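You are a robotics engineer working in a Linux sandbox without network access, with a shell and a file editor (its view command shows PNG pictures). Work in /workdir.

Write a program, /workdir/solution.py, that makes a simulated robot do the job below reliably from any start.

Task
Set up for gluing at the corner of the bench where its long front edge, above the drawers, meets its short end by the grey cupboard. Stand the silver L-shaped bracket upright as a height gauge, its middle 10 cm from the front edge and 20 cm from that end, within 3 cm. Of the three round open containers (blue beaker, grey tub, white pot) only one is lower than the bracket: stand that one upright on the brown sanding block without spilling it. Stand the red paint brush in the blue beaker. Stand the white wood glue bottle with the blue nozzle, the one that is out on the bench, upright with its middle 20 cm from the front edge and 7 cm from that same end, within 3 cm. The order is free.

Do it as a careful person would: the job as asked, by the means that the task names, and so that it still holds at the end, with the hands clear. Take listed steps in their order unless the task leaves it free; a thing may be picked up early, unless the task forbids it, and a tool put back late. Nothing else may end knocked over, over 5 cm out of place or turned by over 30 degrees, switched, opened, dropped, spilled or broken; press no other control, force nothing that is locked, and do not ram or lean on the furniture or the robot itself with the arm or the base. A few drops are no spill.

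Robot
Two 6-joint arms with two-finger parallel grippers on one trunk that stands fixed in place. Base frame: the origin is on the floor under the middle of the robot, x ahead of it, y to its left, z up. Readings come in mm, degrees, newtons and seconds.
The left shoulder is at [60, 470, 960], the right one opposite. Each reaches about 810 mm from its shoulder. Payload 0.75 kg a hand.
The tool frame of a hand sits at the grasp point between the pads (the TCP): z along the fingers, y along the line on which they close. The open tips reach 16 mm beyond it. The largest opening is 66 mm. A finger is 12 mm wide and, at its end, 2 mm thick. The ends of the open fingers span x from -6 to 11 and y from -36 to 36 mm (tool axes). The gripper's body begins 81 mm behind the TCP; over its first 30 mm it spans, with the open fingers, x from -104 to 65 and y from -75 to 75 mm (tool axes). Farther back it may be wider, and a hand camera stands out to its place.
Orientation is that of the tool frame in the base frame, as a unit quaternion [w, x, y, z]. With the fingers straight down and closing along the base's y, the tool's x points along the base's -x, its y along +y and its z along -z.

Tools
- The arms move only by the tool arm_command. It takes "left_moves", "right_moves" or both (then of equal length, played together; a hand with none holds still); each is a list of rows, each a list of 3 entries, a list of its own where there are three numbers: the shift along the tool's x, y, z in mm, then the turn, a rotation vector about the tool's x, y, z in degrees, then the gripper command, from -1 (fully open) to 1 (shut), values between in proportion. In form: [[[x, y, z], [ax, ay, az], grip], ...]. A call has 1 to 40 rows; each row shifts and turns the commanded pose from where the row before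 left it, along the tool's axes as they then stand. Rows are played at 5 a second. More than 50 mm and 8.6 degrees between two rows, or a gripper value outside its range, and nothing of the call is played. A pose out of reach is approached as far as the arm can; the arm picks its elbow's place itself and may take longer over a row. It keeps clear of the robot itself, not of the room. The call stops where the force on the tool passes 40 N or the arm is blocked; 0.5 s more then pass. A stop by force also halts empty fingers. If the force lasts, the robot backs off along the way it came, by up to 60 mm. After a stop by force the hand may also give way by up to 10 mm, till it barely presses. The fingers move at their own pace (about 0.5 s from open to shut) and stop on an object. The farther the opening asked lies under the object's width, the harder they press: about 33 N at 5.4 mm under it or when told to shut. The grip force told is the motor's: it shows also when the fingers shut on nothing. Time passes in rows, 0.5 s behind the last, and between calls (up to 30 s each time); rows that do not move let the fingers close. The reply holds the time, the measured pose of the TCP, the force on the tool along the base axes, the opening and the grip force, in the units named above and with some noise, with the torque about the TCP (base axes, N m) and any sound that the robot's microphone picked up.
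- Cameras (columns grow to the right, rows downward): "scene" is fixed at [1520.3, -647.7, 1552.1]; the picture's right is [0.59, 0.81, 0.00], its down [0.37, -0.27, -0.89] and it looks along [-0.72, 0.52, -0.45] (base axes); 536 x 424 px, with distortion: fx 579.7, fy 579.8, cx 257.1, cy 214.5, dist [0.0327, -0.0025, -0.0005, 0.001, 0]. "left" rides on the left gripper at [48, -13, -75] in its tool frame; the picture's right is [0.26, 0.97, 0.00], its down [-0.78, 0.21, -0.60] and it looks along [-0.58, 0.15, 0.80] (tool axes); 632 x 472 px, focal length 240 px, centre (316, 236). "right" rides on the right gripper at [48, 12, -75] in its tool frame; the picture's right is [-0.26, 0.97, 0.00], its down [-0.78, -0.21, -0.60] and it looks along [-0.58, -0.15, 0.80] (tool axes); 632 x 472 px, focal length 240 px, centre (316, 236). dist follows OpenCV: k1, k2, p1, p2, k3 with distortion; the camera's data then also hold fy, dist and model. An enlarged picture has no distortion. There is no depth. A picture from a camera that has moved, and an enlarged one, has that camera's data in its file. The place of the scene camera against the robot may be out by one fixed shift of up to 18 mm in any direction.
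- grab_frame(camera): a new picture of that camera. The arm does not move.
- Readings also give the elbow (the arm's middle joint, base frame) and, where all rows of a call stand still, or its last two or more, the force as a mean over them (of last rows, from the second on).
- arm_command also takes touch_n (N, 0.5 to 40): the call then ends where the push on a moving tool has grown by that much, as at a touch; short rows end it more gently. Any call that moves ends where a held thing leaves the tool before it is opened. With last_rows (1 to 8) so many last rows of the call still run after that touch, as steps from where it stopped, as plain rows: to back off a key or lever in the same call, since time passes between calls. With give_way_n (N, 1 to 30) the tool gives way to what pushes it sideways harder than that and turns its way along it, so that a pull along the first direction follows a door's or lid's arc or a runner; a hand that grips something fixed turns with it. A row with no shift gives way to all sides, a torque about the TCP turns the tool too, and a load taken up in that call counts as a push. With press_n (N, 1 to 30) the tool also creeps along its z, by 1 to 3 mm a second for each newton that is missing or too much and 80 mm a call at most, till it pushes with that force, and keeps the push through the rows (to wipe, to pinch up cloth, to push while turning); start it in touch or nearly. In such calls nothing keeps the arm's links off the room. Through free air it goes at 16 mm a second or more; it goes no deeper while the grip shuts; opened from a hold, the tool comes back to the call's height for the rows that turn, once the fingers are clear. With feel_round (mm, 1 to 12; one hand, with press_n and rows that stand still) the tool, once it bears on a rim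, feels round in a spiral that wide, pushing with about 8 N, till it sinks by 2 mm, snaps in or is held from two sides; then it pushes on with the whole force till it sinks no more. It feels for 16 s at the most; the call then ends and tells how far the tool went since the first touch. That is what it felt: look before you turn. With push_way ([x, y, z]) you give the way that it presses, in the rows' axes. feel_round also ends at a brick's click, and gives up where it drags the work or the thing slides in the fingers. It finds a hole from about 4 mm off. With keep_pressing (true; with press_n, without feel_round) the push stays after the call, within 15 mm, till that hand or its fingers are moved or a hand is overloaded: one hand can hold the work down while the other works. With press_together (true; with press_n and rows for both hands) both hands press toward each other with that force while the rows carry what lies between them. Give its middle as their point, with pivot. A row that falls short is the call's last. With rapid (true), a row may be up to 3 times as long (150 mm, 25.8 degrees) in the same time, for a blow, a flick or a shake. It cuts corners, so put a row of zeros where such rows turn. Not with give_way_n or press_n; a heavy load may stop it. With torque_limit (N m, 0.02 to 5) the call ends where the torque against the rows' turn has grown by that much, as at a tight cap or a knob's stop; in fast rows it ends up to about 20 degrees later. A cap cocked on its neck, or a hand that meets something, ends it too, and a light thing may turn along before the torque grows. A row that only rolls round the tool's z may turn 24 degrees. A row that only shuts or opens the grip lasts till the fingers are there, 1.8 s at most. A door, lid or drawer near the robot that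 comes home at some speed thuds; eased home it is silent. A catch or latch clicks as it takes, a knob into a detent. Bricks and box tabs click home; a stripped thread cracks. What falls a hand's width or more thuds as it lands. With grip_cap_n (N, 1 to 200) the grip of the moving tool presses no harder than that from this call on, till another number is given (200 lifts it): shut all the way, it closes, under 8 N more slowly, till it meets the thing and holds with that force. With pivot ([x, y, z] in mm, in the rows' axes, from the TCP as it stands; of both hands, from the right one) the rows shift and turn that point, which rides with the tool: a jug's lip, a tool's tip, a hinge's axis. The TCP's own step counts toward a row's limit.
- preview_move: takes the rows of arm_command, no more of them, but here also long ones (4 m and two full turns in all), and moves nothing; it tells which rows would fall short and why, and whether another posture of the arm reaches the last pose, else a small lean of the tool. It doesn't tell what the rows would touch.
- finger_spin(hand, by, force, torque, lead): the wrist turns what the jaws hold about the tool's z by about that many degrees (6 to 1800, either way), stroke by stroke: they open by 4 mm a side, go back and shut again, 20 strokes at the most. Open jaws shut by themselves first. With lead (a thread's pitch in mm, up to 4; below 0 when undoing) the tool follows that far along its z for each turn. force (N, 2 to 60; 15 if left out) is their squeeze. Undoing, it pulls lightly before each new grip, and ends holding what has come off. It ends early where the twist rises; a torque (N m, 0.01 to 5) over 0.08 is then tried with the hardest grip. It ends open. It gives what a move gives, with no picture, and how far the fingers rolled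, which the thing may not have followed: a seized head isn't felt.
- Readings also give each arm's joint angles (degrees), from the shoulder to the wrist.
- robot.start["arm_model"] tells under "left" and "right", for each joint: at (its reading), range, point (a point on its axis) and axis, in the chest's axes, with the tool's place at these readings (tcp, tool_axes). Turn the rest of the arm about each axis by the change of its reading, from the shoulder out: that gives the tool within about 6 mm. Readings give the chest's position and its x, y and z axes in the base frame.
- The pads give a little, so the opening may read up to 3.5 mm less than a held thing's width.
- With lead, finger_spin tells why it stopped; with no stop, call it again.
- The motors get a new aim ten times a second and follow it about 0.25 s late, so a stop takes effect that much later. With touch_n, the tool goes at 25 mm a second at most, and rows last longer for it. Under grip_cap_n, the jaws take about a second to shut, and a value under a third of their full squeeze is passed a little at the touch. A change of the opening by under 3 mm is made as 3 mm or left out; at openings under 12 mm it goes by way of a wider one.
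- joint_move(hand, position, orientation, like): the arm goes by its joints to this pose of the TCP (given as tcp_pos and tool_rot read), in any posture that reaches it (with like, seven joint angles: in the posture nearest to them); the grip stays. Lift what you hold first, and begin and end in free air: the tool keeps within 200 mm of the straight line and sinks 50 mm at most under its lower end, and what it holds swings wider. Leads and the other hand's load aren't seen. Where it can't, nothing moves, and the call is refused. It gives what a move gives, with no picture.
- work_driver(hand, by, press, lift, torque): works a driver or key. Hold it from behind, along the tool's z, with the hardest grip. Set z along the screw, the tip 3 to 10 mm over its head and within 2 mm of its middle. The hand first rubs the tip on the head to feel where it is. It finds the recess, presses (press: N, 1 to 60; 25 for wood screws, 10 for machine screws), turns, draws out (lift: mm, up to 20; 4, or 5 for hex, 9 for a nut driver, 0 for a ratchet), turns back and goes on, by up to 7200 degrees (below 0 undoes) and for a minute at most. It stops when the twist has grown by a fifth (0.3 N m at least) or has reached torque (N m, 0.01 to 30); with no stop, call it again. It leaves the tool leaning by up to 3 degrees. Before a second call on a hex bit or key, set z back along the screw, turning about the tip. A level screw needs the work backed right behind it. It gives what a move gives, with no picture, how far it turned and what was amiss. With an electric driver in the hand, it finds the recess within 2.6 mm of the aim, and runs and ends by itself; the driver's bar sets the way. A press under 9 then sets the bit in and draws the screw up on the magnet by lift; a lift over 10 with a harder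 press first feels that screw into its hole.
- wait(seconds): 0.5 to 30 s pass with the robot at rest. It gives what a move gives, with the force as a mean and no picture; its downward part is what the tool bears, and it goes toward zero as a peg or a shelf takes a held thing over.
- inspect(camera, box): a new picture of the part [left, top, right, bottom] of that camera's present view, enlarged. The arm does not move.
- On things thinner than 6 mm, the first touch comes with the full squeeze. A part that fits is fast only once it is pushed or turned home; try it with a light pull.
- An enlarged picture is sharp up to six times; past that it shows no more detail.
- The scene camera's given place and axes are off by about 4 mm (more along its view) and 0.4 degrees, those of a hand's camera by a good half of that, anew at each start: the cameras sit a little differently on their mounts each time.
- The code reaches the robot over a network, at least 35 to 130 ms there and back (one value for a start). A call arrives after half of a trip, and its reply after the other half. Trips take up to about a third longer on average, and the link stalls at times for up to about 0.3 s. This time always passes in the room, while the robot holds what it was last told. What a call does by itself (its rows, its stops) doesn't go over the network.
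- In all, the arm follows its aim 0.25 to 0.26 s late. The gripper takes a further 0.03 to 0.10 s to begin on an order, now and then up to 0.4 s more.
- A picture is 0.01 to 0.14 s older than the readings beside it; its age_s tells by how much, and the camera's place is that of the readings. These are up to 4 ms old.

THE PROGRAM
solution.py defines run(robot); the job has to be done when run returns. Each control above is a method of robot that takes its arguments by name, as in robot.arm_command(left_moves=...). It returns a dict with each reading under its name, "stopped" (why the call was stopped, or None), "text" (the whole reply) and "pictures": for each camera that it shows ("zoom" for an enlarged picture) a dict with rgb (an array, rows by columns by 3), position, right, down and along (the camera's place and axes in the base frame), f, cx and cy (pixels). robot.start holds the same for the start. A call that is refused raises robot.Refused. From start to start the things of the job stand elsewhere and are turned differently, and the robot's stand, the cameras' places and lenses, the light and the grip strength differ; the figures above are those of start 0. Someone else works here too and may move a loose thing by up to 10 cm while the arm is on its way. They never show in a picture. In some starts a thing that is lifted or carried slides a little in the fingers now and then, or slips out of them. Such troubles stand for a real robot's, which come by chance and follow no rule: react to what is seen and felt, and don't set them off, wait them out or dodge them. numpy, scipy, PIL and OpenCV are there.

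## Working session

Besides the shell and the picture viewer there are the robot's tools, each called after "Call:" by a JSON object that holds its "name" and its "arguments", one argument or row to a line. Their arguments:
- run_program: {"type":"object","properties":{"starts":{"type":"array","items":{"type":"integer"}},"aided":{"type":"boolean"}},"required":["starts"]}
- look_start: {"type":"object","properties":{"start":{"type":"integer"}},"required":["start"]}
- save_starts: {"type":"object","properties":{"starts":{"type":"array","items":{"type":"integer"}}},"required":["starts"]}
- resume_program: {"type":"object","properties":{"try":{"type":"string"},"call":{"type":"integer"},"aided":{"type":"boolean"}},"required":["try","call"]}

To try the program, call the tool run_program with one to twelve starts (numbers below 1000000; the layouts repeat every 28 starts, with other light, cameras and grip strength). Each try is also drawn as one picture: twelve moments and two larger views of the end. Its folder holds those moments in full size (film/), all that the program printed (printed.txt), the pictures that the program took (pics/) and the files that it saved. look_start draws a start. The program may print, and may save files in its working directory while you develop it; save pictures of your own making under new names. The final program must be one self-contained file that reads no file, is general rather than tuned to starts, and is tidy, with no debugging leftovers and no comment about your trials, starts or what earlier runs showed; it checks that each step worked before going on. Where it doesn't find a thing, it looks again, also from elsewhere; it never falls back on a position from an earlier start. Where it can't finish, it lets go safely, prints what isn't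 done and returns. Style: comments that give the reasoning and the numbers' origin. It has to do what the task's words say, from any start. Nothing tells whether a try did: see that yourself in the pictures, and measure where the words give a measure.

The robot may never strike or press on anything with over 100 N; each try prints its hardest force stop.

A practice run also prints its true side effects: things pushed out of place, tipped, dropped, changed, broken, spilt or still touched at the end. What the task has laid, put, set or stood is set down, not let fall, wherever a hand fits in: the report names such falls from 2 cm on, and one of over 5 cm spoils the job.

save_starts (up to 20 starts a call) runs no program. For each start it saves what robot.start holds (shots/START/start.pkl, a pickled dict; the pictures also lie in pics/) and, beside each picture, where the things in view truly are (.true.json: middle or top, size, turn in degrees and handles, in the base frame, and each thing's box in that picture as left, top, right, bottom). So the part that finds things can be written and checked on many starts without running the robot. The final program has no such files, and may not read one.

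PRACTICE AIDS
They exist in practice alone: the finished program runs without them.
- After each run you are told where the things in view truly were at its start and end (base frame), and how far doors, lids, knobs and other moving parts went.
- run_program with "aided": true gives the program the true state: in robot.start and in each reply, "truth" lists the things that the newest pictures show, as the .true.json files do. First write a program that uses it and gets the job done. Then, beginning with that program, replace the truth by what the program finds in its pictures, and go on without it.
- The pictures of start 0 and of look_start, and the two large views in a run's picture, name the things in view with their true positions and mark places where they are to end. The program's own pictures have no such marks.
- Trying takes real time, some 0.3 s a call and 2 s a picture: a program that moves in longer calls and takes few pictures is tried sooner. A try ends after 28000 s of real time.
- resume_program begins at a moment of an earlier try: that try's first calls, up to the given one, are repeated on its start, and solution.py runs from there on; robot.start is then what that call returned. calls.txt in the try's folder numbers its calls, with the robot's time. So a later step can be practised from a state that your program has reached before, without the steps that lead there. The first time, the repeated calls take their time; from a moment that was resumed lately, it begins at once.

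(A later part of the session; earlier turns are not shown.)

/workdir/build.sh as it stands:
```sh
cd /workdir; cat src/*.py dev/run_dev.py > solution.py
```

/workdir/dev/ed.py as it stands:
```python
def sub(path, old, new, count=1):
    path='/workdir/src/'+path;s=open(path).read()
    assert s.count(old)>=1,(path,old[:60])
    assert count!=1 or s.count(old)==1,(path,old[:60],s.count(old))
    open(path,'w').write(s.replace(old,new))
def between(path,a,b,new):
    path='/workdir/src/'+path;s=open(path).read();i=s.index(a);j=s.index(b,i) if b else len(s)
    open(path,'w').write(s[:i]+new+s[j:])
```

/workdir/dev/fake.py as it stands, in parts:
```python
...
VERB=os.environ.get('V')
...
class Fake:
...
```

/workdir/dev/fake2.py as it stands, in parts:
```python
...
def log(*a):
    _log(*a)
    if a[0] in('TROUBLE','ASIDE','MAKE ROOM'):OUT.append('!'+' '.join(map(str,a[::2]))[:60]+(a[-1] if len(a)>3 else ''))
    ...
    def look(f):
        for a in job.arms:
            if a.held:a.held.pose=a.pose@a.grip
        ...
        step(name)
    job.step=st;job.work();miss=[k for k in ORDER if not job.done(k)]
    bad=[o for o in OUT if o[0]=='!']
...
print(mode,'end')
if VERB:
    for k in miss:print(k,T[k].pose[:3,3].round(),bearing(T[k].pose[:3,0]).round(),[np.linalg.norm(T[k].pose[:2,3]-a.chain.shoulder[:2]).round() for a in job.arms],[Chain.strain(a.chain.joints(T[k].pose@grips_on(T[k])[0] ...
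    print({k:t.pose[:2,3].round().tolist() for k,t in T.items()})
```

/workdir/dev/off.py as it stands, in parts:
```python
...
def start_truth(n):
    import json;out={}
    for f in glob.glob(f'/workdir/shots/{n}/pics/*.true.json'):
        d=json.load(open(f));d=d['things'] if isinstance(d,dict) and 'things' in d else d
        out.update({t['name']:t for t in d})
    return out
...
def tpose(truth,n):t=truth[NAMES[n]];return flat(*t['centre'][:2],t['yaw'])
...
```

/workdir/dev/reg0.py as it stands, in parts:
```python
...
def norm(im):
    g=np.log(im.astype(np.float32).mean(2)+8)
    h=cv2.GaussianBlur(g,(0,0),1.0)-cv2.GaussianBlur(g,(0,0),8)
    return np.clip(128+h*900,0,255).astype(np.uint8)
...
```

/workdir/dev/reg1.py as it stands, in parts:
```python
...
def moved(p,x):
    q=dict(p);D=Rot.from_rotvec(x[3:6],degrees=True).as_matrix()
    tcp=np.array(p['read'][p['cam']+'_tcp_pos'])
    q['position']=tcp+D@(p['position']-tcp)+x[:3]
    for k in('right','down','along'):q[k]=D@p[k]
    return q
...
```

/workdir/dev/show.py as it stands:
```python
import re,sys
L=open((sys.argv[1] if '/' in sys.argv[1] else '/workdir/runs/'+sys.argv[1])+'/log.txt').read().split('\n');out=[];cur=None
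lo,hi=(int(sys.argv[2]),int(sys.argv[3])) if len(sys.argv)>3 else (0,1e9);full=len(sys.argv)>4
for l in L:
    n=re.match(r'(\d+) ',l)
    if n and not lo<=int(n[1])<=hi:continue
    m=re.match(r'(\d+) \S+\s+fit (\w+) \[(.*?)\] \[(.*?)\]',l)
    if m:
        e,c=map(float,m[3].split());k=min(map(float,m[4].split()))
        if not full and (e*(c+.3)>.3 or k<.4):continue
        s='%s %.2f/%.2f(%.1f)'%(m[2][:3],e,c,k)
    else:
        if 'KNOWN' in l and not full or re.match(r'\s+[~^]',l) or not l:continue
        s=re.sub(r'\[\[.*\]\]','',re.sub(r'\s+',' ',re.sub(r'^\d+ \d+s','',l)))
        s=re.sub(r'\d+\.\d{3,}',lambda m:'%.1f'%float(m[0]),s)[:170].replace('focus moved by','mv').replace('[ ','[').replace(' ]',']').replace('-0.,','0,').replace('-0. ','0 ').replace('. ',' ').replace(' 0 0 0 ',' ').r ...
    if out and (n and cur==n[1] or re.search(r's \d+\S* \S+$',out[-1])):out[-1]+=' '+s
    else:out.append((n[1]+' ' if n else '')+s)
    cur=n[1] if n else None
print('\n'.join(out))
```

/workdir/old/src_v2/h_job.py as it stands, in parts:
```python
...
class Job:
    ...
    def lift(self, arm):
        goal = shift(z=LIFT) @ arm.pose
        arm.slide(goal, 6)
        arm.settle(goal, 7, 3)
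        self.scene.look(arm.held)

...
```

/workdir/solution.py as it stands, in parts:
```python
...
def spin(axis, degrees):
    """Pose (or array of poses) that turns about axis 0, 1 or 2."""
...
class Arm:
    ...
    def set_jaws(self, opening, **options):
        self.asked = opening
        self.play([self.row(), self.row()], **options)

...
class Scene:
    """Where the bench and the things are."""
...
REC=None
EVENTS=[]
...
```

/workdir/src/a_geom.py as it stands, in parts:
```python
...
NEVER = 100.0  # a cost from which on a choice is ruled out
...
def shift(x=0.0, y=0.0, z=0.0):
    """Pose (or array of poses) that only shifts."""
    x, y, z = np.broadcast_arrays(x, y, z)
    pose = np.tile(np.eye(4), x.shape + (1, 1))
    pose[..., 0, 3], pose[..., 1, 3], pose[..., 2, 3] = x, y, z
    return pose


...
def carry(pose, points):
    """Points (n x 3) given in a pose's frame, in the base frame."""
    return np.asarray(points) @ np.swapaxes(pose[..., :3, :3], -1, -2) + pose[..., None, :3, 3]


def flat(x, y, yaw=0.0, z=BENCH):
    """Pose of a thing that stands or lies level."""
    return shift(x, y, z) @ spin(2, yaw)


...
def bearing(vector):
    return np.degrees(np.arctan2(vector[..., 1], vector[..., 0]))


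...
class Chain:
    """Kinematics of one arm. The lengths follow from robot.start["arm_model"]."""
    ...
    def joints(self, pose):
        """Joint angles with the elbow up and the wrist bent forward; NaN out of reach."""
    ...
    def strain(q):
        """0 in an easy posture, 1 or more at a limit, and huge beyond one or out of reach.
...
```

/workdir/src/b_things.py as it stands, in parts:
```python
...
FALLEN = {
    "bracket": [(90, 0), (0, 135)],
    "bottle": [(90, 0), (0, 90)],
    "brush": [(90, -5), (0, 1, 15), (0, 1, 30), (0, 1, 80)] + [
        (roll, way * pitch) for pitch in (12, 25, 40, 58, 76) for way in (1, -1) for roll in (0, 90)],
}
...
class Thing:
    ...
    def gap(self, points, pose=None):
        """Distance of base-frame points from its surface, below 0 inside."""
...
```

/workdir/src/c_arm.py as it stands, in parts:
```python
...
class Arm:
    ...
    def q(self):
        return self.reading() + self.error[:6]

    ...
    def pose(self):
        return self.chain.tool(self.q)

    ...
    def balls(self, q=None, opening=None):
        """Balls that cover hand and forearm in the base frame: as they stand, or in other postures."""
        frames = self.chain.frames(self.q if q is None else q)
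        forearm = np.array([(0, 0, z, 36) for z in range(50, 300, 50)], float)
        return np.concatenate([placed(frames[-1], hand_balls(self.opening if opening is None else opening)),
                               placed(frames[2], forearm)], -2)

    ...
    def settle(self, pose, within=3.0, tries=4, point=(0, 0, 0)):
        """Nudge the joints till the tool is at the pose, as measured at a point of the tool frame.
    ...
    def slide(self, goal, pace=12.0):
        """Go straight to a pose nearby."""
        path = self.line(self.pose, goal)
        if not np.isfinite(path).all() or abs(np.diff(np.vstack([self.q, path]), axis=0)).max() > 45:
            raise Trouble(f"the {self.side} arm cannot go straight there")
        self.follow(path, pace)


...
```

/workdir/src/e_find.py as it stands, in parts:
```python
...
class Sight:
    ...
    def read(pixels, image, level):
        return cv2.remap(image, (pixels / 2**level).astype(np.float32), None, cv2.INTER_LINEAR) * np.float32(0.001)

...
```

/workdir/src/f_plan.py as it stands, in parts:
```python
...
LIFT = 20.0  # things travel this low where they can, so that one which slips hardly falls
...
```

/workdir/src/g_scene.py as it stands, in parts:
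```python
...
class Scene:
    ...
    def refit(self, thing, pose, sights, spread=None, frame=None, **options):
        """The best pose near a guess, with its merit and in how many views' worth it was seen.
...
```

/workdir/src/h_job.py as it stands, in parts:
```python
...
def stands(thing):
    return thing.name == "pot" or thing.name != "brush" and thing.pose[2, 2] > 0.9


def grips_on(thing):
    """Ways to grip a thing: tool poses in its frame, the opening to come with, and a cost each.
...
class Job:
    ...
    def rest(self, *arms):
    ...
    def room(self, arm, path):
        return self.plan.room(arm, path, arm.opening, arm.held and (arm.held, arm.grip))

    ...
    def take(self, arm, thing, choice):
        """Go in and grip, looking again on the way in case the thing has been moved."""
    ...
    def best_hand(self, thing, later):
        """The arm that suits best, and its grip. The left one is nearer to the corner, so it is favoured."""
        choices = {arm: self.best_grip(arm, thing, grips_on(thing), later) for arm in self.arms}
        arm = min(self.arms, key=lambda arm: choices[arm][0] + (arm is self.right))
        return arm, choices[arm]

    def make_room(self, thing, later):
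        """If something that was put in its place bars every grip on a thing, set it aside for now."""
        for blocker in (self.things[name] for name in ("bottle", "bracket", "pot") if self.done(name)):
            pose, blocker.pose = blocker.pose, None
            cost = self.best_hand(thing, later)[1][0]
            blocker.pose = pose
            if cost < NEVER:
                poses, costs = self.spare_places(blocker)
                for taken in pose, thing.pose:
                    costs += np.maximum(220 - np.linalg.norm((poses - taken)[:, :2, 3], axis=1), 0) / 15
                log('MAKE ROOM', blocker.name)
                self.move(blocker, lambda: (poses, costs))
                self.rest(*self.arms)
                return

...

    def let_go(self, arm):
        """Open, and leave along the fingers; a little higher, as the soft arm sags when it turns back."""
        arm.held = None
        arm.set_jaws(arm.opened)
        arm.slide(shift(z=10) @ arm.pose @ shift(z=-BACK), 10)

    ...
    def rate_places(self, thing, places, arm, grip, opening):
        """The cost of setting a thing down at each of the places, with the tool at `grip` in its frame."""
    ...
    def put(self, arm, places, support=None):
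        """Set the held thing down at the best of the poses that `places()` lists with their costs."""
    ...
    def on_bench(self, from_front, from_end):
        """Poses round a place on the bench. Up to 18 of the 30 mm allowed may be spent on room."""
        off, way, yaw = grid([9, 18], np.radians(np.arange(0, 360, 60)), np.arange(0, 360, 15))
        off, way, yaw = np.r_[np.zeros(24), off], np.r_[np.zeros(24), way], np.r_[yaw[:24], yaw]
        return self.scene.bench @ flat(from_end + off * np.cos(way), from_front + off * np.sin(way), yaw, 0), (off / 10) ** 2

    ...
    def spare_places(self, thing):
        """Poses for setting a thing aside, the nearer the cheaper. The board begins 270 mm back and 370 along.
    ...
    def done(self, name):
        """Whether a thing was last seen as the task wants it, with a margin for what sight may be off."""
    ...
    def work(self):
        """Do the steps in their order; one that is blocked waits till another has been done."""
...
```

```bash
cd /workdir; export OMP_NUM_THREADS=1 OPENBLAS_NUM_THREADS=1; for a in "brush 404 405" "brush 408 409"; do V=1 python3 dev/fake2.py $a | tail -2; done; cat > dev/gaps.py <<'E'
import sys;sys.argv=['x']
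exec(open('/workdir/dev/fake.py').read().split("for n in map")[0])
r=Fake(0);job=Job(r);T=job.things;G=[]
for n in range(28):
    tr=start_truth(n);c=np.array(tr['workbench top']['top'][:2]);b=flat(*c,-45)@shift(-900,-400)
    for t in T.values():t.pose=b@shift(319,218) if t.name=='tub' else tpose(tr,t.name)
    G.append([min(min(o.gap(carry(t.pose,t.balls()[:,:3])).min(),t.gap(carry(o.pose,o.balls()[:,:3])).min()) for o in T.values() if o is not t) for t in T.values()])
for k,g in zip(T,np.array(G).T):print(k,np.sort(g).astype(int)[:14])
E
python3 dev/gaps.py
```

```text
bottle [739.  59. 850.] 87.0 [np.float64(794.0), np.float64(861.0)] [np.float64(104.8), np.float64(352.0)]
{'beaker': [545.0, 20.0], 'block': [385.0, 19.0], 'bottle': [739.0, 59.0], 'tub': [663.0, -70.0], 'brush': [541.0, 6.0], 'pot': [385.0, 19.0], 'bracket': [496.0, -69.0]}
bracket [605. 233. 850.] 140.0 [np.float64(594.0), np.float64(889.0)] [np.float64(0.0), np.float64(352.0)]
{'beaker': [538.0, 49.0], 'block': [396.0, 40.0], 'bottle': [511.0, 128.0], 'tub': [699.0, -35.0], 'brush': [542.0, 34.0], 'pot': [396.0, 40.0], 'bracket': [605.0, 233.0]}
beaker [26 26 30 33 38 39 39 40 42 43 43 43 47 49]
block [18 22 22 23 27 33 36 43 43 43 43 44 44 45]
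bottle [37 43 43 44 44 45 47 48 52 53 60 60 63 64]
tub [26 30 33 39 39 40 41 41 42 42 43 43 46 52]
brush [41 42 43 46 48 56 64 66 67 81 84 88 91 96]
pot [18 18 21 22 22 23 24 26 27 27 28 33 37 39]
bracket [18 21 24 27 28 37 37 39 43 43 43 44 44 45]
```

```bash
cd /workdir; export OMP_NUM_THREADS=1 OPENBLAS_NUM_THREADS=1; cat > /tmp/d.py <<'E'
import sys;sys.argv=['x','brush','408','409']
src=open('/workdir/dev/fake2.py').read().replace("job.step=st;job.work();","print({k:t.pose[:2,3].round().tolist() for k,t in T.items()});break\n    ")
exec(src.split("if VERB:\n")[0])
job.rest(*job.arms[::-1]);t=T['bracket'];arm=job.left;tools,op,c=grips_on(t)
for tool,o in zip(tools,op):
    P=t.pose@tool;q=arm.chain.joints(P@shift(z=-np.array([0,30,70])));print(o,bearing(P[:3,2]).round(),q[0].round(),Chain.strain(q).round(1),job.plan.room(arm,np.nan_to_num(q),o,spare=[t]).round(),job.rate_places(t,job.on_bench(100,200),arm,tool,o).min().round(1))
E
python3 /tmp/d.py
```

```text
{'beaker': [538.0, 49.0], 'block': [396.0, 40.0], 'bottle': [782.0, 189.0], 'tub': [699.0, -35.0], 'brush': [787.0, -257.0], 'pot': [457.0, 124.0], 'bracket': [605.0, 233.0]}
brush end
30 -130.0 [14. nan nan nan nan nan] [352. 352. 352.] [99. 99. 99.] 694.3
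30 -130.0 [13. nan nan nan nan nan] [352. 352. 352.] [99. 99. 99.] 495.5
30 -130.0 [12. nan nan nan nan nan] [352. 352. 352.] [99. 99. 99.] 492.4
30 -130.0 [11. nan nan nan nan nan] [352. 352. 352.] [99. 99. 99.] 490.5
30 -130.0 [10. nan nan nan nan nan] [352. 352. 352.] [99. 99. 99.] 489.6
30 -130.0 [10. nan nan nan nan nan] [352. 352. 352.] [99. 99. 99.] 489.3
30 -130.0 [ 9. nan nan nan nan nan] [352. 352. 352.] [99. 99. 99.] 488.9
30 50.0 [35. nan nan nan nan nan] [352. 352. 352.] [99. 99. 99.] 363.5
30 50.0 [ 37.  68.  16. -40.  93.  83.] [112.7 352.  352. ] [45. 99. 99.] 8.6
30 50.0 [ 38.  66.  22. -45.  90.  87.] [109.  113.3 352. ] [43. 25. 99.] 5.5
30 50.0 [ 39.  65.  26. -50.  88.  90.] [107.6 109.3 352. ] [41. 19. 99.] 5.0
30 50.0 [ 40.  65.  28. -55.  88.  93.] [106.9 108.  352. ] [29. 17. 99.] 2.1
30 50.0 [ 41.  66.  29. -60.  88.  95.] [106.6 107.5 113.2] [ 15.  15. -13.] 2.5
30 50.0 [ 42.  67.  30. -65.  88.  98.] [106.7 107.5 112.1] [  1.  10. -15.] 4.7
62 140.0 [27. nan nan nan nan nan] [352. 352. 352.] [99. 99. 99.] 488.3
62 140.0 [27. nan nan nan nan nan] [352. 352. 352.] [99. 99. 99.] 486.0
62 140.0 [27. nan nan nan nan nan] [352. 352. 352.] [99. 99. 99.] 485.0
62 140.0 [28. nan nan nan nan nan] [352. 352. 352.] [99. 99. 99.] 484.6
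62 140.0 [28. nan nan nan nan nan] [352. 352. 352.] [99. 99. 99.] 485.5
62 140.0 [28. nan nan nan nan nan] [352. 352. 352.] [99. 99. 99.] 485.4
62 140.0 [28. nan nan nan nan nan] [352. 352. 352.] [99. 99. 99.] 486.3
62 -40.0 [ 21.  36.  74.  18.  38. -31.] [0. 0. 0.] [46. 70. 99.] 215.6
62 -40.0 [ 20.  35.  79.  26.  31. -39.] [0. 0. 0.] [45. 68. 99.] 112.4
62 -40.0 [ 19.  33.  84.  38.  24. -51.] [0.1 0.  0. ] [45. 67. 95.] 211.7
62 -40.0 [ 19.  33.  88.  56.  20. -69.] [0.3 0.3 0.2] [46. 65. 91.] 115.3
62 -40.0 [ 18.  32.  92.  81.  18. -94.] [0.5 0.4 0.3] [38. 55. 78.] 169.0
62 -40.0 [  18.   33.   95.  106.   20. -118.] [0.3 0.2 0.1] [29. 44. 64.] 220.9
62 -40.0 [  17.   34.   97.  123.   25. -135.] [0.2 0.1 0.1] [21. 33. 50.] 223.3
```

```bash
cd /workdir; export OMP_NUM_THREADS=1 OPENBLAS_NUM_THREADS=1; cat > /tmp/e.py <<'E'
exec(open('/workdir/dev/ed.py').read())
sub('b_things.py','"bracket": [(90, 0), (0, 135)],','"bracket": [(90, 0)],')
between('h_job.py','    def make_room(','    def let_go(','''    def lift(self, arm, thing, choice):
        self.take(arm, thing, choice)
        # A lying bottle may swing down from its cap, so it needs its own length below it.
        goal = shift(z=150 if thing.name == "bottle" and not stands(thing) else LIFT) @ arm.pose
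        arm.slide(goal, 6)
        arm.settle(goal, 7, 3)
        self.scene.look(thing)

    def cost_if(self, moved, pose, thing, later):
        """The cost of the best grip on a thing, if it or another one were at that pose."""
        here, moved.pose = moved.pose, pose
        cost = self.best_hand(thing, later)[1][0]
        moved.pose = here
        return cost

    def set_aside(self, thing, places):
        arm, choice = self.best_hand(thing, lambda *how: self.rate_places(thing, places, *how).min())
        self.lift(arm, thing, choice)
        self.put(arm, lambda: places)
        self.rest(arm)

    def make_room(self, thing, later):
        """No grip will do: set aside what was put in its way, or in the end the thing itself, to grip it anew."""
        for blocker in (self.things[name] for name in ("bottle", "bracket", "pot") if self.done(name)):
            if self.cost_if(blocker, None, thing, later) < NEVER:
                poses, costs = self.spare_places(blocker)
                for taken in blocker.pose, thing.pose:
                    costs += np.maximum(220 - np.linalg.norm((poses - taken)[:, :2, 3], axis=1), 0) / 15
                log('MAKE ROOM', blocker.name)
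                return self.set_aside(blocker, (poses, costs))
        if self.unease > 1 and thing.name != "brush" and self.best_hand(thing, None)[1][0] < NEVER:
            poses, costs = self.spare_places(thing)
            some = np.argsort(costs + 6 * self.random.random(len(costs)))[:30]
            log('MAKE ROOM', 'regrip')
            self.set_aside(thing, (poses[some], costs[some] + [self.cost_if(thing, p, thing, later) for p in poses[some]]))

    def pick(self, thing, later):
        self.rest(*self.arms)
        self.scene.look(thing)
        arm, choice = self.best_hand(thing, later)
        if choice[0] >= NEVER:
            self.make_room(thing, later)
            arm, choice = self.best_hand(thing, later)
        self.lift(arm, thing, choice)

''')
E
python3 /tmp/e.py; (V=1 python3 dev/fake2.py brush 408 409 | grep -vE "settle|closed|down"; V=1 python3 dev/fake2.py bottle 202 203 | grep -A3 -B4 TROUBLE ) > a.txt 2>&1 & (timeout 500 python3 dev/fake2.py bracket 300 320) > b.txt 2>&1; wait; cut -c1-250 a.txt b.txt
```

```text
STEP bracket
TROUBLE Blocked no way to grip the bracket
STEP pot
grip pot left 0.05 66.0 [  25.   32.   95.   60.   52. -107.] at 0 side 0 pitch 0
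place pot 0.0
STEP bracket
TROUBLE Blocked no way to grip the bracket
STEP brush
draw 8.57 -62 50 [-60. -20.   0.] [37. 53. 55.  0. 23. -0.]
grip brush right 5.52 42.5 [ 32.  46.  64.  32.  38. -51.] at -62 side 0 pitch 40
handover 2.43 [150.  70. 170.] [ 37.  25.  83.  62.  37. 102.]
grip brush left 1.03 46 [32. 47. 57. 74. 69. 81.] at -22 side 0 pitch 10
dip left 0.01
STEP bracket
MAKE ROOM regrip
grip bracket left 5.97 62 [  17.   34.   97.  123.   25. -135.] at -35 side 0 pitch -65
place bracket 3.93
grip bracket left 2.95 30 [ 37.  41.  79. -76.  44. 103.] at -29 side 0 pitch 0
place bracket 2.7
  route True 1.0 [ 32  51  68  90 105 105 102 102 102 101  85  64  43  30  -5  18] 18.0 [137 138 139 140 141 142 143 144 145 146] 0.5
STEP bottle
grip bottle left 3.26 54 [  14.   61.   41.  112.   29. -115.] at -3 side 0 pitch -20
place bottle 0.51
408 ok 241s cpu 24 [(0, 0)] {'!TROUBLE no way to grip the bracket': 2, '!MAKE ROOM': 1} {}
brush end
{'beaker': [538.0, 49.0], 'block': [396.0, 40.0], 'bottle': [511.0, 128.0], 'tub': [699.0, -35.0], 'brush': [542.0, 34.0], 'pot': [396.0, 40.0], 'bracket': [532.0, -34.0]}
  settle 70.0 0.00013471110239895821
  settle 28 5.72797697432202e-06
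  settle 0 3.3062705370831536e-07
  closed 15 0.0 [ 0.  0.  0. -0.  0. -0.]
TROUBLE Trouble the left arm cannot go straight there
STEP bottle
place bottle 0.27
  down [ 0. -0. -4.] [-0.5, -0.2, 0.0]
202 ok 160s cpu 11 [(90, 0)] {'!TROUBLE the left arm cannot go straight there': 1} {}
bottle end
{'beaker': [578.0, 61.0], 'block': [360.0, -14.0], 'bottle': [440.0, 128.0], 'tub': [628.0, -35.0], 'brush': [570.0, 48.0], 'pot': [360.0, -14.0], 'bracket': [461.0, -34.0]}
301 MISS bracket pot 157s cpu 11 [(90, 0)] {'!TROUBLE no way to grip the bracket': 6, '!TROUBLE no way to grip the pot': 6} {'bracket': [186, 130], 'pot': [216, 191]}
303 MISS bracket 158s cpu 11 [(90, 0)] {'!TROUBLE no way to grip the bracket': 6} {'bracket': [95, 290]}
304 MISS bracket 186s cpu 14 [(90, 0)] {'!TROUBLE no way to grip the bracket': 6} {'bracket': [77, 155]}
306 MISS bracket 174s cpu 10 [(90, 0)] {'!TROUBLE no way to grip the bracket': 6} {'bracket': [158, 250]}
309 MISS bracket 164s cpu 12 [(90, 0)] {'!TROUBLE no way to grip the bracket': 6} {'bracket': [222, 103]}
310 MISS bracket 131s cpu 11 [(90, 0)] {'!TROUBLE no way to grip the bracket': 6} {'bracket': [130, 299]}
317 ok 205s cpu 13 [(90, 0)] {'!TROUBLE no way to grip the bracket': 1} {}
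319 MISS bracket 154s cpu 9 [(90, 0)] {'!TROUBLE no way to grip the bracket': 6} {'bracket': [140, 173]}
bracket end
```

```bash
cd /workdir; cat > dev/sabotage.py <<'E'

# development only: accidents on purpose
SAB=set()
def drop(job,arm,pose=None):
    if pose is not None:
        try:arm.slide(pose,8)
        except Trouble as e:log('sab',e)
    arm.set_jaws(50);job.link.robot.wait(seconds=1.5);arm.set_jaws(0);EVENTS.append('%d SABOTAGE'%len(REC.calls));log('SABOTAGE')
_carry=Job.carry_to
def carry_to(job,arm,pose):
    if arm.held.name=='bottle' and 'bottle' not in SAB:
        SAB.add('bottle');rng=np.random.default_rng(int(job.link.robot.start['left_tcp_pos'][0]*10));t=arm.held
        mid=shift(*(0.45*(t.pose-pose)[:2,3]))@pose
        pts=carry(mid,t.balls()[:,:3])
        if all(o is t or o.gap(pts).min()>10 for o in job.things.values()):_carry(job,arm,mid)
        now=arm.pose@arm.grip;best=None
        for h in range(0,360,15):
            tip=shift(*now[:3,3])@spin(2,h)@spin(1,28)@spin(2,-h)@shift(*-now[:3,3])@now
            line=now[:3,3]*[1,1,0]+[0,0,880]+np.outer(np.arange(30,220,20),[np.cos(np.radians(h)),np.sin(np.radians(h)),0])
            room=min(o.gap(line).min() for o in job.things.values() if o is not t);loc=carry(np.linalg.inv(job.scene.bench),line)
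            c=job.plan.cost(arm,tip@np.linalg.inv(arm.grip),30)+NEVER*(room<35)+NEVER*(loc[:,:2].min()<25)+5*rng.random()+10*(loc[:,1].max()>470)
            if best is None or c<best[0]:best=c,tip
        if best[0]<NEVER:drop(job,arm,best[1]@np.linalg.inv(arm.grip));job.scene.look(t)
    _carry(job,arm,pose)
Job.carry_to=carry_to
_look=Scene.look
def look2(sc,focus):
    arm=next((a for a in sc.arms if a.held),None)
    if arm and arm.held.name=='brush' and 'brush' not in SAB and focus.name=='beaker':
        SAB.add('brush');rng=np.random.default_rng(int(arm.link.robot.start['left_tcp_pos'][1]*10));a=rng.uniform(0,7);d=rng.choice([22,32,45])
        job=type('J',(),dict(link=arm.link));drop(job,arm,shift(d*np.cos(a),d*np.sin(a),0)@arm.pose)
    _look(sc,focus)
Scene.look=look2
E
sh build.sh; cat dev/sabotage.py >> solution.py; python3 -c "import ast;ast.parse(open('/workdir/solution.py').read())"
```

```text
(no output)
```

Call:
{"name": "run_program", "arguments": {
  "starts": [1,4,8,23,26,27],
  "aided": true
}}

```text
start 1: the program ran to its end; ended at 945 s after 664 calls; force stops 5, the hardest at 40 N; side effects: none; picture: runs/018_start1/film.png
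truly, at the start (base frame, mm): angle bracket middle [508.0, 230.0, 880.0], turned -46.0 degrees; workbench top top [1168.0, -317.0, 850.0], turned -135.0 degrees; glue pot middle [438.0, 139.0, 870.0], turned 51.0 degrees; sanding block middle [307.0, 48.0, 865.0], turned 58.0 degrees; paint brush middle [577.0, -170.0, 857.0], turned 170.0 degrees; water beaker middle [614.0, 89.0, 890.0], turned 25.0 degrees; glue bottle middle [605.0, 217.0, 937.0], turned 65.0 degrees; glue tub middle [629.0, -35.0, 893.0], turned -135.0 degrees; drawer box right wheel middle [416.0, 506.0, 842.0], turned to 0.0 degrees (shut 0.0, open 360.0)
truly, at the end (base frame, mm): angle bracket middle [466.0, -37.0, 880.0], turned -105.0 degrees; workbench top top [1168.0, -317.0, 850.0], turned -135.0 degrees; glue pot middle [305.0, 44.0, 900.0], turned 24.0 degrees; sanding block middle [306.0, 49.0, 865.0], turned 60.0 degrees; paint brush middle [651.0, 71.0, 936.0], turned 179.0 degrees; water beaker middle [628.0, 72.0, 890.0], turned 30.0 degrees; glue bottle middle [441.0, 129.0, 937.0], turned -27.0 degrees; drawer box right wheel middle [416.0, 506.0, 842.0], turned to 0.0 degrees (shut 0.0, open 360.0); glue tub middle [629.0, -35.0, 893.0], turned -135.0 degrees; frontless drawer box middle [424.0, 707.0, 863.0], turned -135.0 degrees
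truly, parts that move: drawer box right wheel turns from 0 (shut) to 360 (open) degrees: 0 at the start, 0 to 0 on the way, 0 at the end; mirror panel turns from 0 (shut) to 50 (open) degrees: 0 at the start, 0 to 0 on the way, 0 at the end; left bench drawer slides from 0 (shut) to 380 (open) mm: 0 at the start, 0 to 0 on the way, 0 at the end; mirror light key slides from 0 (shut) to 3 (open) mm: -0 at the start, -0 to -0 on the way, -0 at the end
done|['bracket', 'pot', 'brush', 'bottle']|217 SABOTAGE|220 brush has slipped out|374 SABOTAGE|378 bottle has slipped out|472 bottle has slid in fingers|473 left arm stopped:  5 (left hand): force on tool |504 left arm stopped:  7 (left hand): force on tool |535 left arm stopped:  4 (left hand): force on tool |566 left arm stopped:  7 (left hand): force on tool |597 left arm stopped:  7 (left hand): force on tool |632 bottle has slid in fingers

start 4: the program ran to its end; ended at 1097 s after 740 calls; force stops 0; side effects: glue tipped; glue was dropped, not set down; glue bottle was let fall 8 cm into its place; picture: runs/018_start4/film.png
truly, at the start (base frame, mm): angle bracket middle [522.0, 243.0, 880.0], turned 121.0 degrees; workbench top top [1168.0, -246.0, 850.0], turned -135.0 degrees; glue pot middle [433.0, 178.0, 870.0], turned 87.0 degrees; sanding block middle [325.0, 116.0, 865.0], turned 43.0 degrees; paint brush middle [624.0, -120.0, 857.0], turned -22.0 degrees; water beaker middle [537.0, 83.0, 890.0], turned 36.0 degrees; glue bottle middle [586.0, 326.0, 937.0], turned 17.0 degrees; drawer box right wheel middle [416.0, 577.0, 842.0], turned to 0.0 degrees (shut 0.0, open 360.0)
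truly, at the end (base frame, mm): angle bracket middle [463.0, 36.0, 880.0], turned 88.0 degrees; workbench top top [1168.0, -246.0, 850.0], turned -135.0 degrees; glue pot middle [324.0, 117.0, 900.0], turned 67.0 degrees; sanding block middle [325.0, 116.0, 865.0], turned 43.0 degrees; paint brush middle [517.0, 81.0, 936.0], turned 11.0 degrees; water beaker middle [539.0, 85.0, 890.0], turned 39.0 degrees; glue bottle middle [565.0, 143.0, 871.0], turned 38.0 degrees; drawer box right wheel middle [416.0, 577.0, 842.0], turned to 0.0 degrees (shut 0.0, open 360.0)
truly, parts that move: drawer box right wheel turns from 0 (shut) to 360 (open) degrees: 0 at the start, 0 to 0 on the way, 0 at the end; mirror panel turns from 0 (shut) to 50 (open) degrees: 0 at the start, 0 to 0 on the way, 0 at the end; left bench drawer slides from 0 (shut) to 380 (open) mm: 0 at the start, 0 to 0 on the way, 0 at the end; mirror light key slides from 0 (shut) to 3 (open) mm: -0 at the start, -0 to -0 on the way, -0 at the end
done|['bracket', 'pot', 'brush']|187 SABOTAGE|190 brush has slipped out|343 SABOTAGE|347 bottle has slipped out|413 bottle was not found|476 bottle was not found|539 bottle was not found|602 bottle was not found|665 bottle was not found

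start 8: the program ran to its end; ended at 1233 s after 796 calls; force stops 0; side effects: glue tipped; glue was dropped, not set down; glue bottle was let fall 6 cm into its place; picture: runs/018_start8/film.png
truly, at the start (base frame, mm): angle bracket middle [516.0, 246.0, 880.0], turned -66.0 degrees; workbench top top [1168.0, -317.0, 850.0], turned -135.0 degrees; glue pot middle [419.0, 140.0, 870.0], turned 137.0 degrees; sanding block middle [348.0, 57.0, 865.0], turned 99.0 degrees; paint brush middle [657.0, -262.0, 857.0], turned -137.0 degrees; water beaker middle [511.0, 46.0, 890.0], turned 164.0 degrees; glue bottle middle [705.0, 118.0, 937.0], turned 42.0 degrees; glue tub middle [629.0, -35.0, 893.0], turned -135.0 degrees; drawer box right wheel middle [416.0, 506.0, 842.0], turned to 0.0 degrees (shut 0.0, open 360.0)
truly, at the end (base frame, mm): angle bracket middle [465.0, -36.0, 880.0], turned -90.0 degrees; workbench top top [1168.0, -317.0, 850.0], turned -135.0 degrees; glue pot middle [348.0, 53.0, 900.0], turned 129.0 degrees; sanding block middle [348.0, 57.0, 865.0], turned 99.0 degrees; paint brush middle [518.0, 22.0, 936.0], turned 105.0 degrees; water beaker middle [512.0, 44.0, 890.0], turned 165.0 degrees; glue bottle middle [602.0, 235.0, 882.0], turned 165.0 degrees; drawer box right wheel middle [416.0, 506.0, 842.0], turned to 0.0 degrees (shut 0.0, open 360.0); glue tub middle [629.0, -35.0, 893.0], turned -135.0 degrees
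truly, parts that move: drawer box right wheel turns from 0 (shut) to 360 (open) degrees: 0 at the start, 0 to 0 on the way, 0 at the end; mirror panel turns from 0 (shut) to 50 (open) degrees: 0 at the start, 0 to 0 on the way, 0 at the end; mirror light key slides from 0 (shut) to 3 (open) mm: -0 at the start, -0 to -0 on the way, -0 at the end
done|['bracket', 'pot', 'brush']|221 SABOTAGE|224 brush has slipped out|400 SABOTAGE|404 bottle has slipped out|469 bottle was not found|532 bottle was not found|595 bottle was not found|658 bottle was not found|721 bottle was not found

start 23: the program ran to its end; ended at 1143 s after 798 calls; force stops 1, the hardest at 40 N; side effects: glue tipped; glue was dropped, not set down; glue bottle was let fall 6 cm into its place; picture: runs/018_start23/film.png
truly, at the start (base frame, mm): angle bracket middle [526.0, 218.0, 880.0], turned -119.0 degrees; workbench top top [1168.0, -246.0, 850.0], turned -135.0 degrees; glue pot middle [414.0, 190.0, 870.0], turned 55.0 degrees; sanding block middle [313.0, 104.0, 865.0], turned -134.0 degrees; paint brush middle [613.0, -190.0, 857.0], turned -43.0 degrees; water beaker middle [596.0, 144.0, 890.0], turned 163.0 degrees; glue bottle middle [645.0, 267.0, 937.0], turned -40.0 degrees; glue tub middle [629.0, 35.0, 893.0], turned -135.0 degrees
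truly, at the end (base frame, mm): angle bracket middle [464.0, 33.0, 880.0], turned -135.0 degrees; workbench top top [1168.0, -246.0, 850.0], turned -135.0 degrees; glue pot middle [313.0, 109.0, 900.0], turned 26.0 degrees; sanding block middle [313.0, 107.0, 865.0], turned -133.0 degrees; paint brush middle [609.0, 125.0, 936.0], turned 119.0 degrees; water beaker middle [597.0, 145.0, 890.0], turned 163.0 degrees; glue bottle middle [458.0, 171.0, 871.0], turned -46.0 degrees; drawer box right wheel middle [416.0, 577.0, 842.0], turned to 0.0 degrees (shut 0.0, open 360.0); glue tub middle [629.0, 35.0, 893.0], turned -135.0 degrees
truly, parts that move: drawer box right wheel turns from 0 (shut) to 360 (open) degrees: 0 at the start, 0 to 0 on the way, 0 at the end; mirror panel turns from 0 (shut) to 50 (open) degrees: 0 at the start, 0 to 0 on the way, 0 at the end; left bench drawer slides from 0 (shut) to 380 (open) mm: 0 at the start, 0 to 0 on the way, 0 at the end; mirror light key slides from 0 (shut) to 3 (open) mm: -0 at the start, -0 to -0 on the way, -0 at the end
done|['bracket', 'pot', 'brush']|171 brush has moved|197 right arm stopped:  1 (right hand): force on too|343 SABOTAGE|346 brush has slid in fingers|403 SABOTAGE|407 bottle has slipped out|472 bottle was not found|535 bottle was not found|598 bottle was not found|661 bottle was not found|723 bottle was not found

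start 26: the program ran to its end; ended at 920 s after 666 calls; force stops 0; side effects: none; picture: runs/018_start26/film.png
truly, at the start (base frame, mm): angle bracket middle [481.0, 214.0, 880.0], turned 112.0 degrees; workbench top top [1168.0, -317.0, 850.0], turned -135.0 degrees; glue pot middle [411.0, 127.0, 870.0], turned -147.0 degrees; sanding block middle [335.0, 48.0, 865.0], turned -32.0 degrees; paint brush middle [531.0, -186.0, 857.0], turned -35.0 degrees; water beaker middle [535.0, 74.0, 890.0], turned 72.0 degrees; glue bottle middle [677.0, 163.0, 937.0], turned -88.0 degrees; drawer box right wheel middle [416.0, 506.0, 842.0], turned to 0.0 degrees (shut 0.0, open 360.0); glue tub middle [629.0, -35.0, 893.0], turned -135.0 degrees
truly, at the end (base frame, mm): angle bracket middle [464.0, -39.0, 880.0], turned 63.0 degrees; workbench top top [1168.0, -317.0, 850.0], turned -135.0 degrees; glue pot middle [337.0, 49.0, 900.0], turned -166.0 degrees; sanding block middle [334.0, 50.0, 865.0], turned -31.0 degrees; paint brush middle [543.0, 52.0, 936.0], turned 111.0 degrees; water beaker middle [535.0, 73.0, 890.0], turned 73.0 degrees; glue bottle middle [445.0, 137.0, 937.0], turned 30.0 degrees; drawer box right wheel middle [416.0, 506.0, 842.0], turned to 0.0 degrees (shut 0.0, open 360.0); glue tub middle [629.0, -35.0, 893.0], turned -135.0 degrees
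truly, parts that move: drawer box right wheel turns from 0 (shut) to 360 (open) degrees: 0 at the start, 0 to 0 on the way, 0 at the end; mirror panel turns from 0 (shut) to 50 (open) degrees: 0 at the start, 0 to 0 on the way, 0 at the end; mirror light key slides from 0 (shut) to 3 (open) mm: -0 at the start, -0 to -0 on the way, -0 at the end
done|['bracket', 'pot', 'brush', 'bottle']|188 SABOTAGE|191 brush has slipped out|344 SABOTAGE|348 bottle has slipped out|415 bottle was not found|478 bottle was not found|541 bottle was not found|634 bottle has slid in fingers

start 27: the program ran to its end; ended at 582 s after 451 calls; force stops 0; side effects: none; picture: runs/018_start27/film.png
truly, at the start (base frame, mm): angle bracket middle [495.0, 198.0, 880.0], turned -135.0 degrees; workbench top top [1168.0, -317.0, 850.0], turned -135.0 degrees; glue pot middle [403.0, 136.0, 870.0], turned -141.0 degrees; sanding block middle [355.0, 4.0, 865.0], turned 120.0 degrees; paint brush middle [643.0, -173.0, 857.0], turned -133.0 degrees; water beaker middle [520.0, 27.0, 890.0], turned 26.0 degrees; glue bottle middle [596.0, 254.0, 937.0], turned 120.0 degrees; hand vacuum power button middle [244.0, 912.0, 952.0], slid to -0.0 (shut 0.0, open 2.0); frontless drawer box middle [424.0, 707.0, 863.0], turned -135.0 degrees; hand vacuum middle [179.0, 958.0, 876.0], turned -35.0 degrees; drawer box right wheel middle [416.0, 506.0, 842.0], turned to 0.0 degrees (shut 0.0, open 360.0); glue tub middle [629.0, -35.0, 893.0], turned -135.0 degrees
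truly, at the end (base frame, mm): angle bracket middle [465.0, -39.0, 880.0], turned -88.0 degrees; workbench top top [1168.0, -317.0, 850.0], turned -135.0 degrees; glue pot middle [352.0, 4.0, 900.0], turned -151.0 degrees; sanding block middle [355.0, 4.0, 865.0], turned 120.0 degrees; paint brush middle [526.0, 5.0, 936.0], turned 106.0 degrees; water beaker middle [519.0, 27.0, 890.0], turned 25.0 degrees; glue bottle middle [439.0, 130.0, 937.0], turned 71.0 degrees; drawer box right wheel middle [416.0, 506.0, 842.0], turned to 0.0 degrees (shut 0.0, open 360.0); glue tub middle [629.0, -35.0, 893.0], turned -135.0 degrees; frontless drawer box middle [424.0, 707.0, 863.0], turned -135.0 degrees
truly, parts that move: hand vacuum power button slides from 0 (shut) to 2 (open) mm: -0 at the start, -0 to -0 on the way, -0 at the end; drawer box right wheel turns from 0 (shut) to 360 (open) degrees: 0 at the start, 0 to 0 on the way, 0 at the end; mirror panel turns from 0 (shut) to 50 (open) degrees: 0 at the start, 0 to 0 on the way, 0 at the end; mirror light key slides from 0 (shut) to 3 (open) mm: -0 at the start, -0 to -0 on the way, -0 at the end
done|['bracket', 'pot', 'brush', 'bottle']|217 SABOTAGE|221 brush has slipped out|373 SABOTAGE|377 bottle has slid in fingers|390 bottle has moved
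```

```bash
cd /workdir; export OMP_NUM_THREADS=1 OPENBLAS_NUM_THREADS=1; cat > /tmp/e.py <<'E'
exec(open('/workdir/dev/ed.py').read())
between('g_scene.py',"        fits, searches, near = [], [], places","        for area, stance in searches",'''        fits, searches, away = [], [], np.zeros(len(places))
        if thing.pose is not None:
            away = np.linalg.norm(places[:, :2] - thing.pose[:2, 3], axis=1)
            fits, searches = [self.refit(thing, thing.pose, sights)], [(places[away < 150], (0, 0))]
        if everywhere:  # the cap of a toppled bottle lands its own length away
            searches += [(places, (0, 0))] + [(places[away < 300], stance) for stance in FALLEN.get(thing.name, [])]
''')
E
python3 /tmp/e.py; python3 dev/t8.py 018_start4:2 018_start8:2 > a.txt & python3 dev/t8.py 018_start23:2 018_start26:2 018_start1:2 > b.txt; wait; cat a.txt b.txt;  python3 dev/show.py 018_start1 440 650; python3 dev/show.py 018_start23 150 270
```

```text
018_start4:2 (0.00)bea 0.78/6 e4 2s | (0.27)blo 0.51/4 e4 3s | (0.09)bot None 18s | (0.00)tub 0.81/7 e5 0s | (0.00)bru 0.97/5 e3 up[-0.93  0.02 -0.38] 0s | (0.00)pot 0.91/6 e6 0s | (0.00)bra 0.83/7 e5 0s
018_start8:2 (0.00)bea 0.72/6 e4 1s | (0.17)blo 0.42/4 e4 2s | (0.08)bot 0.45/8 e92 up[-1.  0.  0.] 17s | (0.00)tub 0.81/7 e5 0s | (0.00)bru 0.99/6 e11 up[-0.93  0.    0.37] 0s | (0.00)pot 0.91/5 e5 0s | (0.00)bra 0.89/5 e5 0s
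018_start23:2 (0.00)bea 0.74/6 e3 2s | (0.00)blo 0.59/3 e3 0s | (0.08)bot None 22s | (0.00)tub 0.81/7 e3 0s | (0.00)bru 0.99/6 e7 up[-0.92 -0.02 -0.38] 0s | (0.00)pot 0.90/5 e4 0s | (0.00)bra 0.79/7 e3 0s
018_start26:2 (0.00)bea 0.81/6 e7 1s | (0.00)blo 0.47/6 e4 3s | (0.06)bot None 12s | (0.00)tub 0.89/7 e6 0s | (0.00)bru 0.98/6 e2 up[-0.93  0.    0.37] 0s | (0.00)pot 0.87/6 e5 0s | (0.00)bra 0.84/7 e4 0s
018_start1:2 (0.00)bea 0.50/5 e4 2s | (0.00)blo 0.64/4 e1 0s | (0.04)bot 0.40/7 e77 up[-0.15  0.83  0.53] 17s | (0.00)tub 0.86/8 e4 0s | (0.00)bru 0.81/6 e5 up[-0.9  -0.04  0.43] 0s | (0.00)pot 0.84/6 e2 0s | (0.00)bra 0.83/6 e3 0s
445 bea 0.26/0.45(5.8) bot 0.02/0.21(6.7) bot 0.02/0.19(6.5) bot 0.06/0.22(7.0) bot 0.01/0.21(6.7) bot 0.04/0.23(7.0) bot 0.01/0.20(6.7) bot 0.01/0.25(6.6) bot 0.00/0.19(6.8) bot 0.02/0.26(6.6) bot 0.02/0.26(6.6) bot 0.03/0.20(6.7) bot 0.01/0.19(6.7) bot 0.06/0.22(7.0) bot 0.01/0.21(6.5) bot 0.01/0.21(6.7) bot 0.04/0.23(7.0) bot 0.00/0.24(6.5) bot 0.01/0.25(6.6) bot 0.00/0.19(6.8) bot 0.02/0.26(6.6) bot 0.06/0.11(7.3) bot 0.04/0.20(7.5) bot 0.07/0.23(7.2) bot 0.03/0.30(6.6) bot 0.06/0.03(4.2) bot 0.04/0.27(6.8) bot 0.01/0.27(8.1) bot 0.05/0.36(6.4) bot 0.06/0.22(5.7) bot -0.01/0.27(6.7) bot 0.01/0.26(6.0) bot 0.01/0.07(6.2) bot 0.02/0.15(6.1) STEP bottle
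449 mv [-1.9 -0.3 -0.1 0.5 0.5 2.2] grip bottle left 3.03 54 [35 38 62 3 38 -6.] at 2 side 0 pitch 10
452 s 70.0 4.8 mv [-3.5 -0.4 -1.9 -0.4 1.3 -0.]
457 s 28 0.6 mv [-2.6 0.1 0 -0.1 0.8 -0.2]
462 s 0 1.9 mv [0.1 -0.5 -1.7 -0.4 0.6 -1.8]
467 closed 29.1 33.4 [-4.4 -2.4 0 -0.3 -0.2 -0.2]
472 in hand [13.8 -40.7 9.6 -16.8 -5 1.4] gap -6.6 TROUBLE Moved the bottle has slid in the fingers STEP bottle place bottle 0.2
473 STOP stopped in row ([-29.0, 18.3, -17.0], [33, 42, 28, 6, 72, -2]) TROUBLE Trouble left arm stopped: stopped in row 5 (left hand): the force on the tool passed its limit at 40 N (the readings are from after the stop); the commanded pose
503 STEP bottle place bottle 0.15
504 STOP stopped in row ([-23.3, 15.9, -15.5], [34, 43, 33, 3, 69, 3]) TROUBLE Trouble left arm stopped: stopped in row 7 (left hand): the force on the tool passed its limit at 40 N (the readings are from after the stop); the commanded pose
534 ASIDE place bottle 0.44
535 STOP stopped in row ([-30.5, 20.1, -15.3], [33, 42, 35, 5, 69, 0]) TROUBLE Trouble left arm stopped: stopped in row 4 (left hand): the force on the tool passed its limit at 40 N (the readings are from after the stop); the commanded pose
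565 pot 0.12/0.36(0.9) pot 0.12/0.36(0.9) pot 0.06/0.32(2.1) pot 0.08/0.29(2.0) STEP bottle place bottle 0.24
566 STOP stopped in row ([-24.3, 16.3, -12.1], [35, 42, 41, -3, 67, 8]) TROUBLE Trouble left arm stopped: stopped in row 7 (left hand): the force on the tool passed its limit at 40 N (the readings are from after the stop); the commanded pose
596 ASIDE place bottle 1.14
597 STOP stopped in row ([-25.7, 19.0, -10.9], [36, 42, 46, -8, 66, 18]) TROUBLE Trouble left arm stopped: stopped in row 7 (left hand): the force on the tool passed its limit at 40 N (the readings are from after the stop); the commanded pose
627 pot 0.21/0.48(0.5) pot 0.24/0.54(0.4) pot 0.07/0.25(2.5) STEP bottle place bottle 0.24
632 in hand [4 -27.1 3.1 -10.2 -1.5 1.9] gap -5.8 TROUBLE Moved the bottle has slid in the fingers STEP bottle place bottle 0.34
637 in hand [1.5 -1.5 0.3 -0.5 -0.5 1.4] gap -5.8
640 down [-0.7 -1.5 0.2] [-0.4, -0.2, 5.9]
646 mv [-0.7 2.4 1.8]
152 mv [-2.6 2.4 0.] STEP brush
157 mv [-1.3 1 0.8] grip brush right 5.49 34.0 [35 48 55 -19 65 86.] at -24 side 10 pitch 20
159 s 70.0 4.3 mv [3.3 -1.7 -0.9]
167 s 28 1.2 bru 0.07/0.09(1.5) bru 0.07/0.09(1.5) refound brush [96.6 22.2 4.8] TROUBLE Moved the brush has moved STEP brush
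177 mv [-5.7 1.5 0.7] grip brush right 7.13 42.5 [39 54 54 -55 62 105.] at -62 side 10 pitch 50
179 s 70.0 4.0 mv [7.2 -2.8 -1.4]
184 s 28 0.7 mv [-1.3 0.5 -0.1]
191 s 0 6.9 mv [-0.9 0.9 -0.3]
197 STOP stopped in row ([-14.7, -11.5, -1.0], [39, 56, 51, -54, 63, 105]) TROUBLE Trouble right arm stopped: stopped in row 1 (right hand): the force on the tool passed its limit at 40 N (the readings are from after the stop); the commanded po
265 STEP brush draw 0.03 25 42 [-40 0 0.] [18 48 60 0 31 -0.]
```

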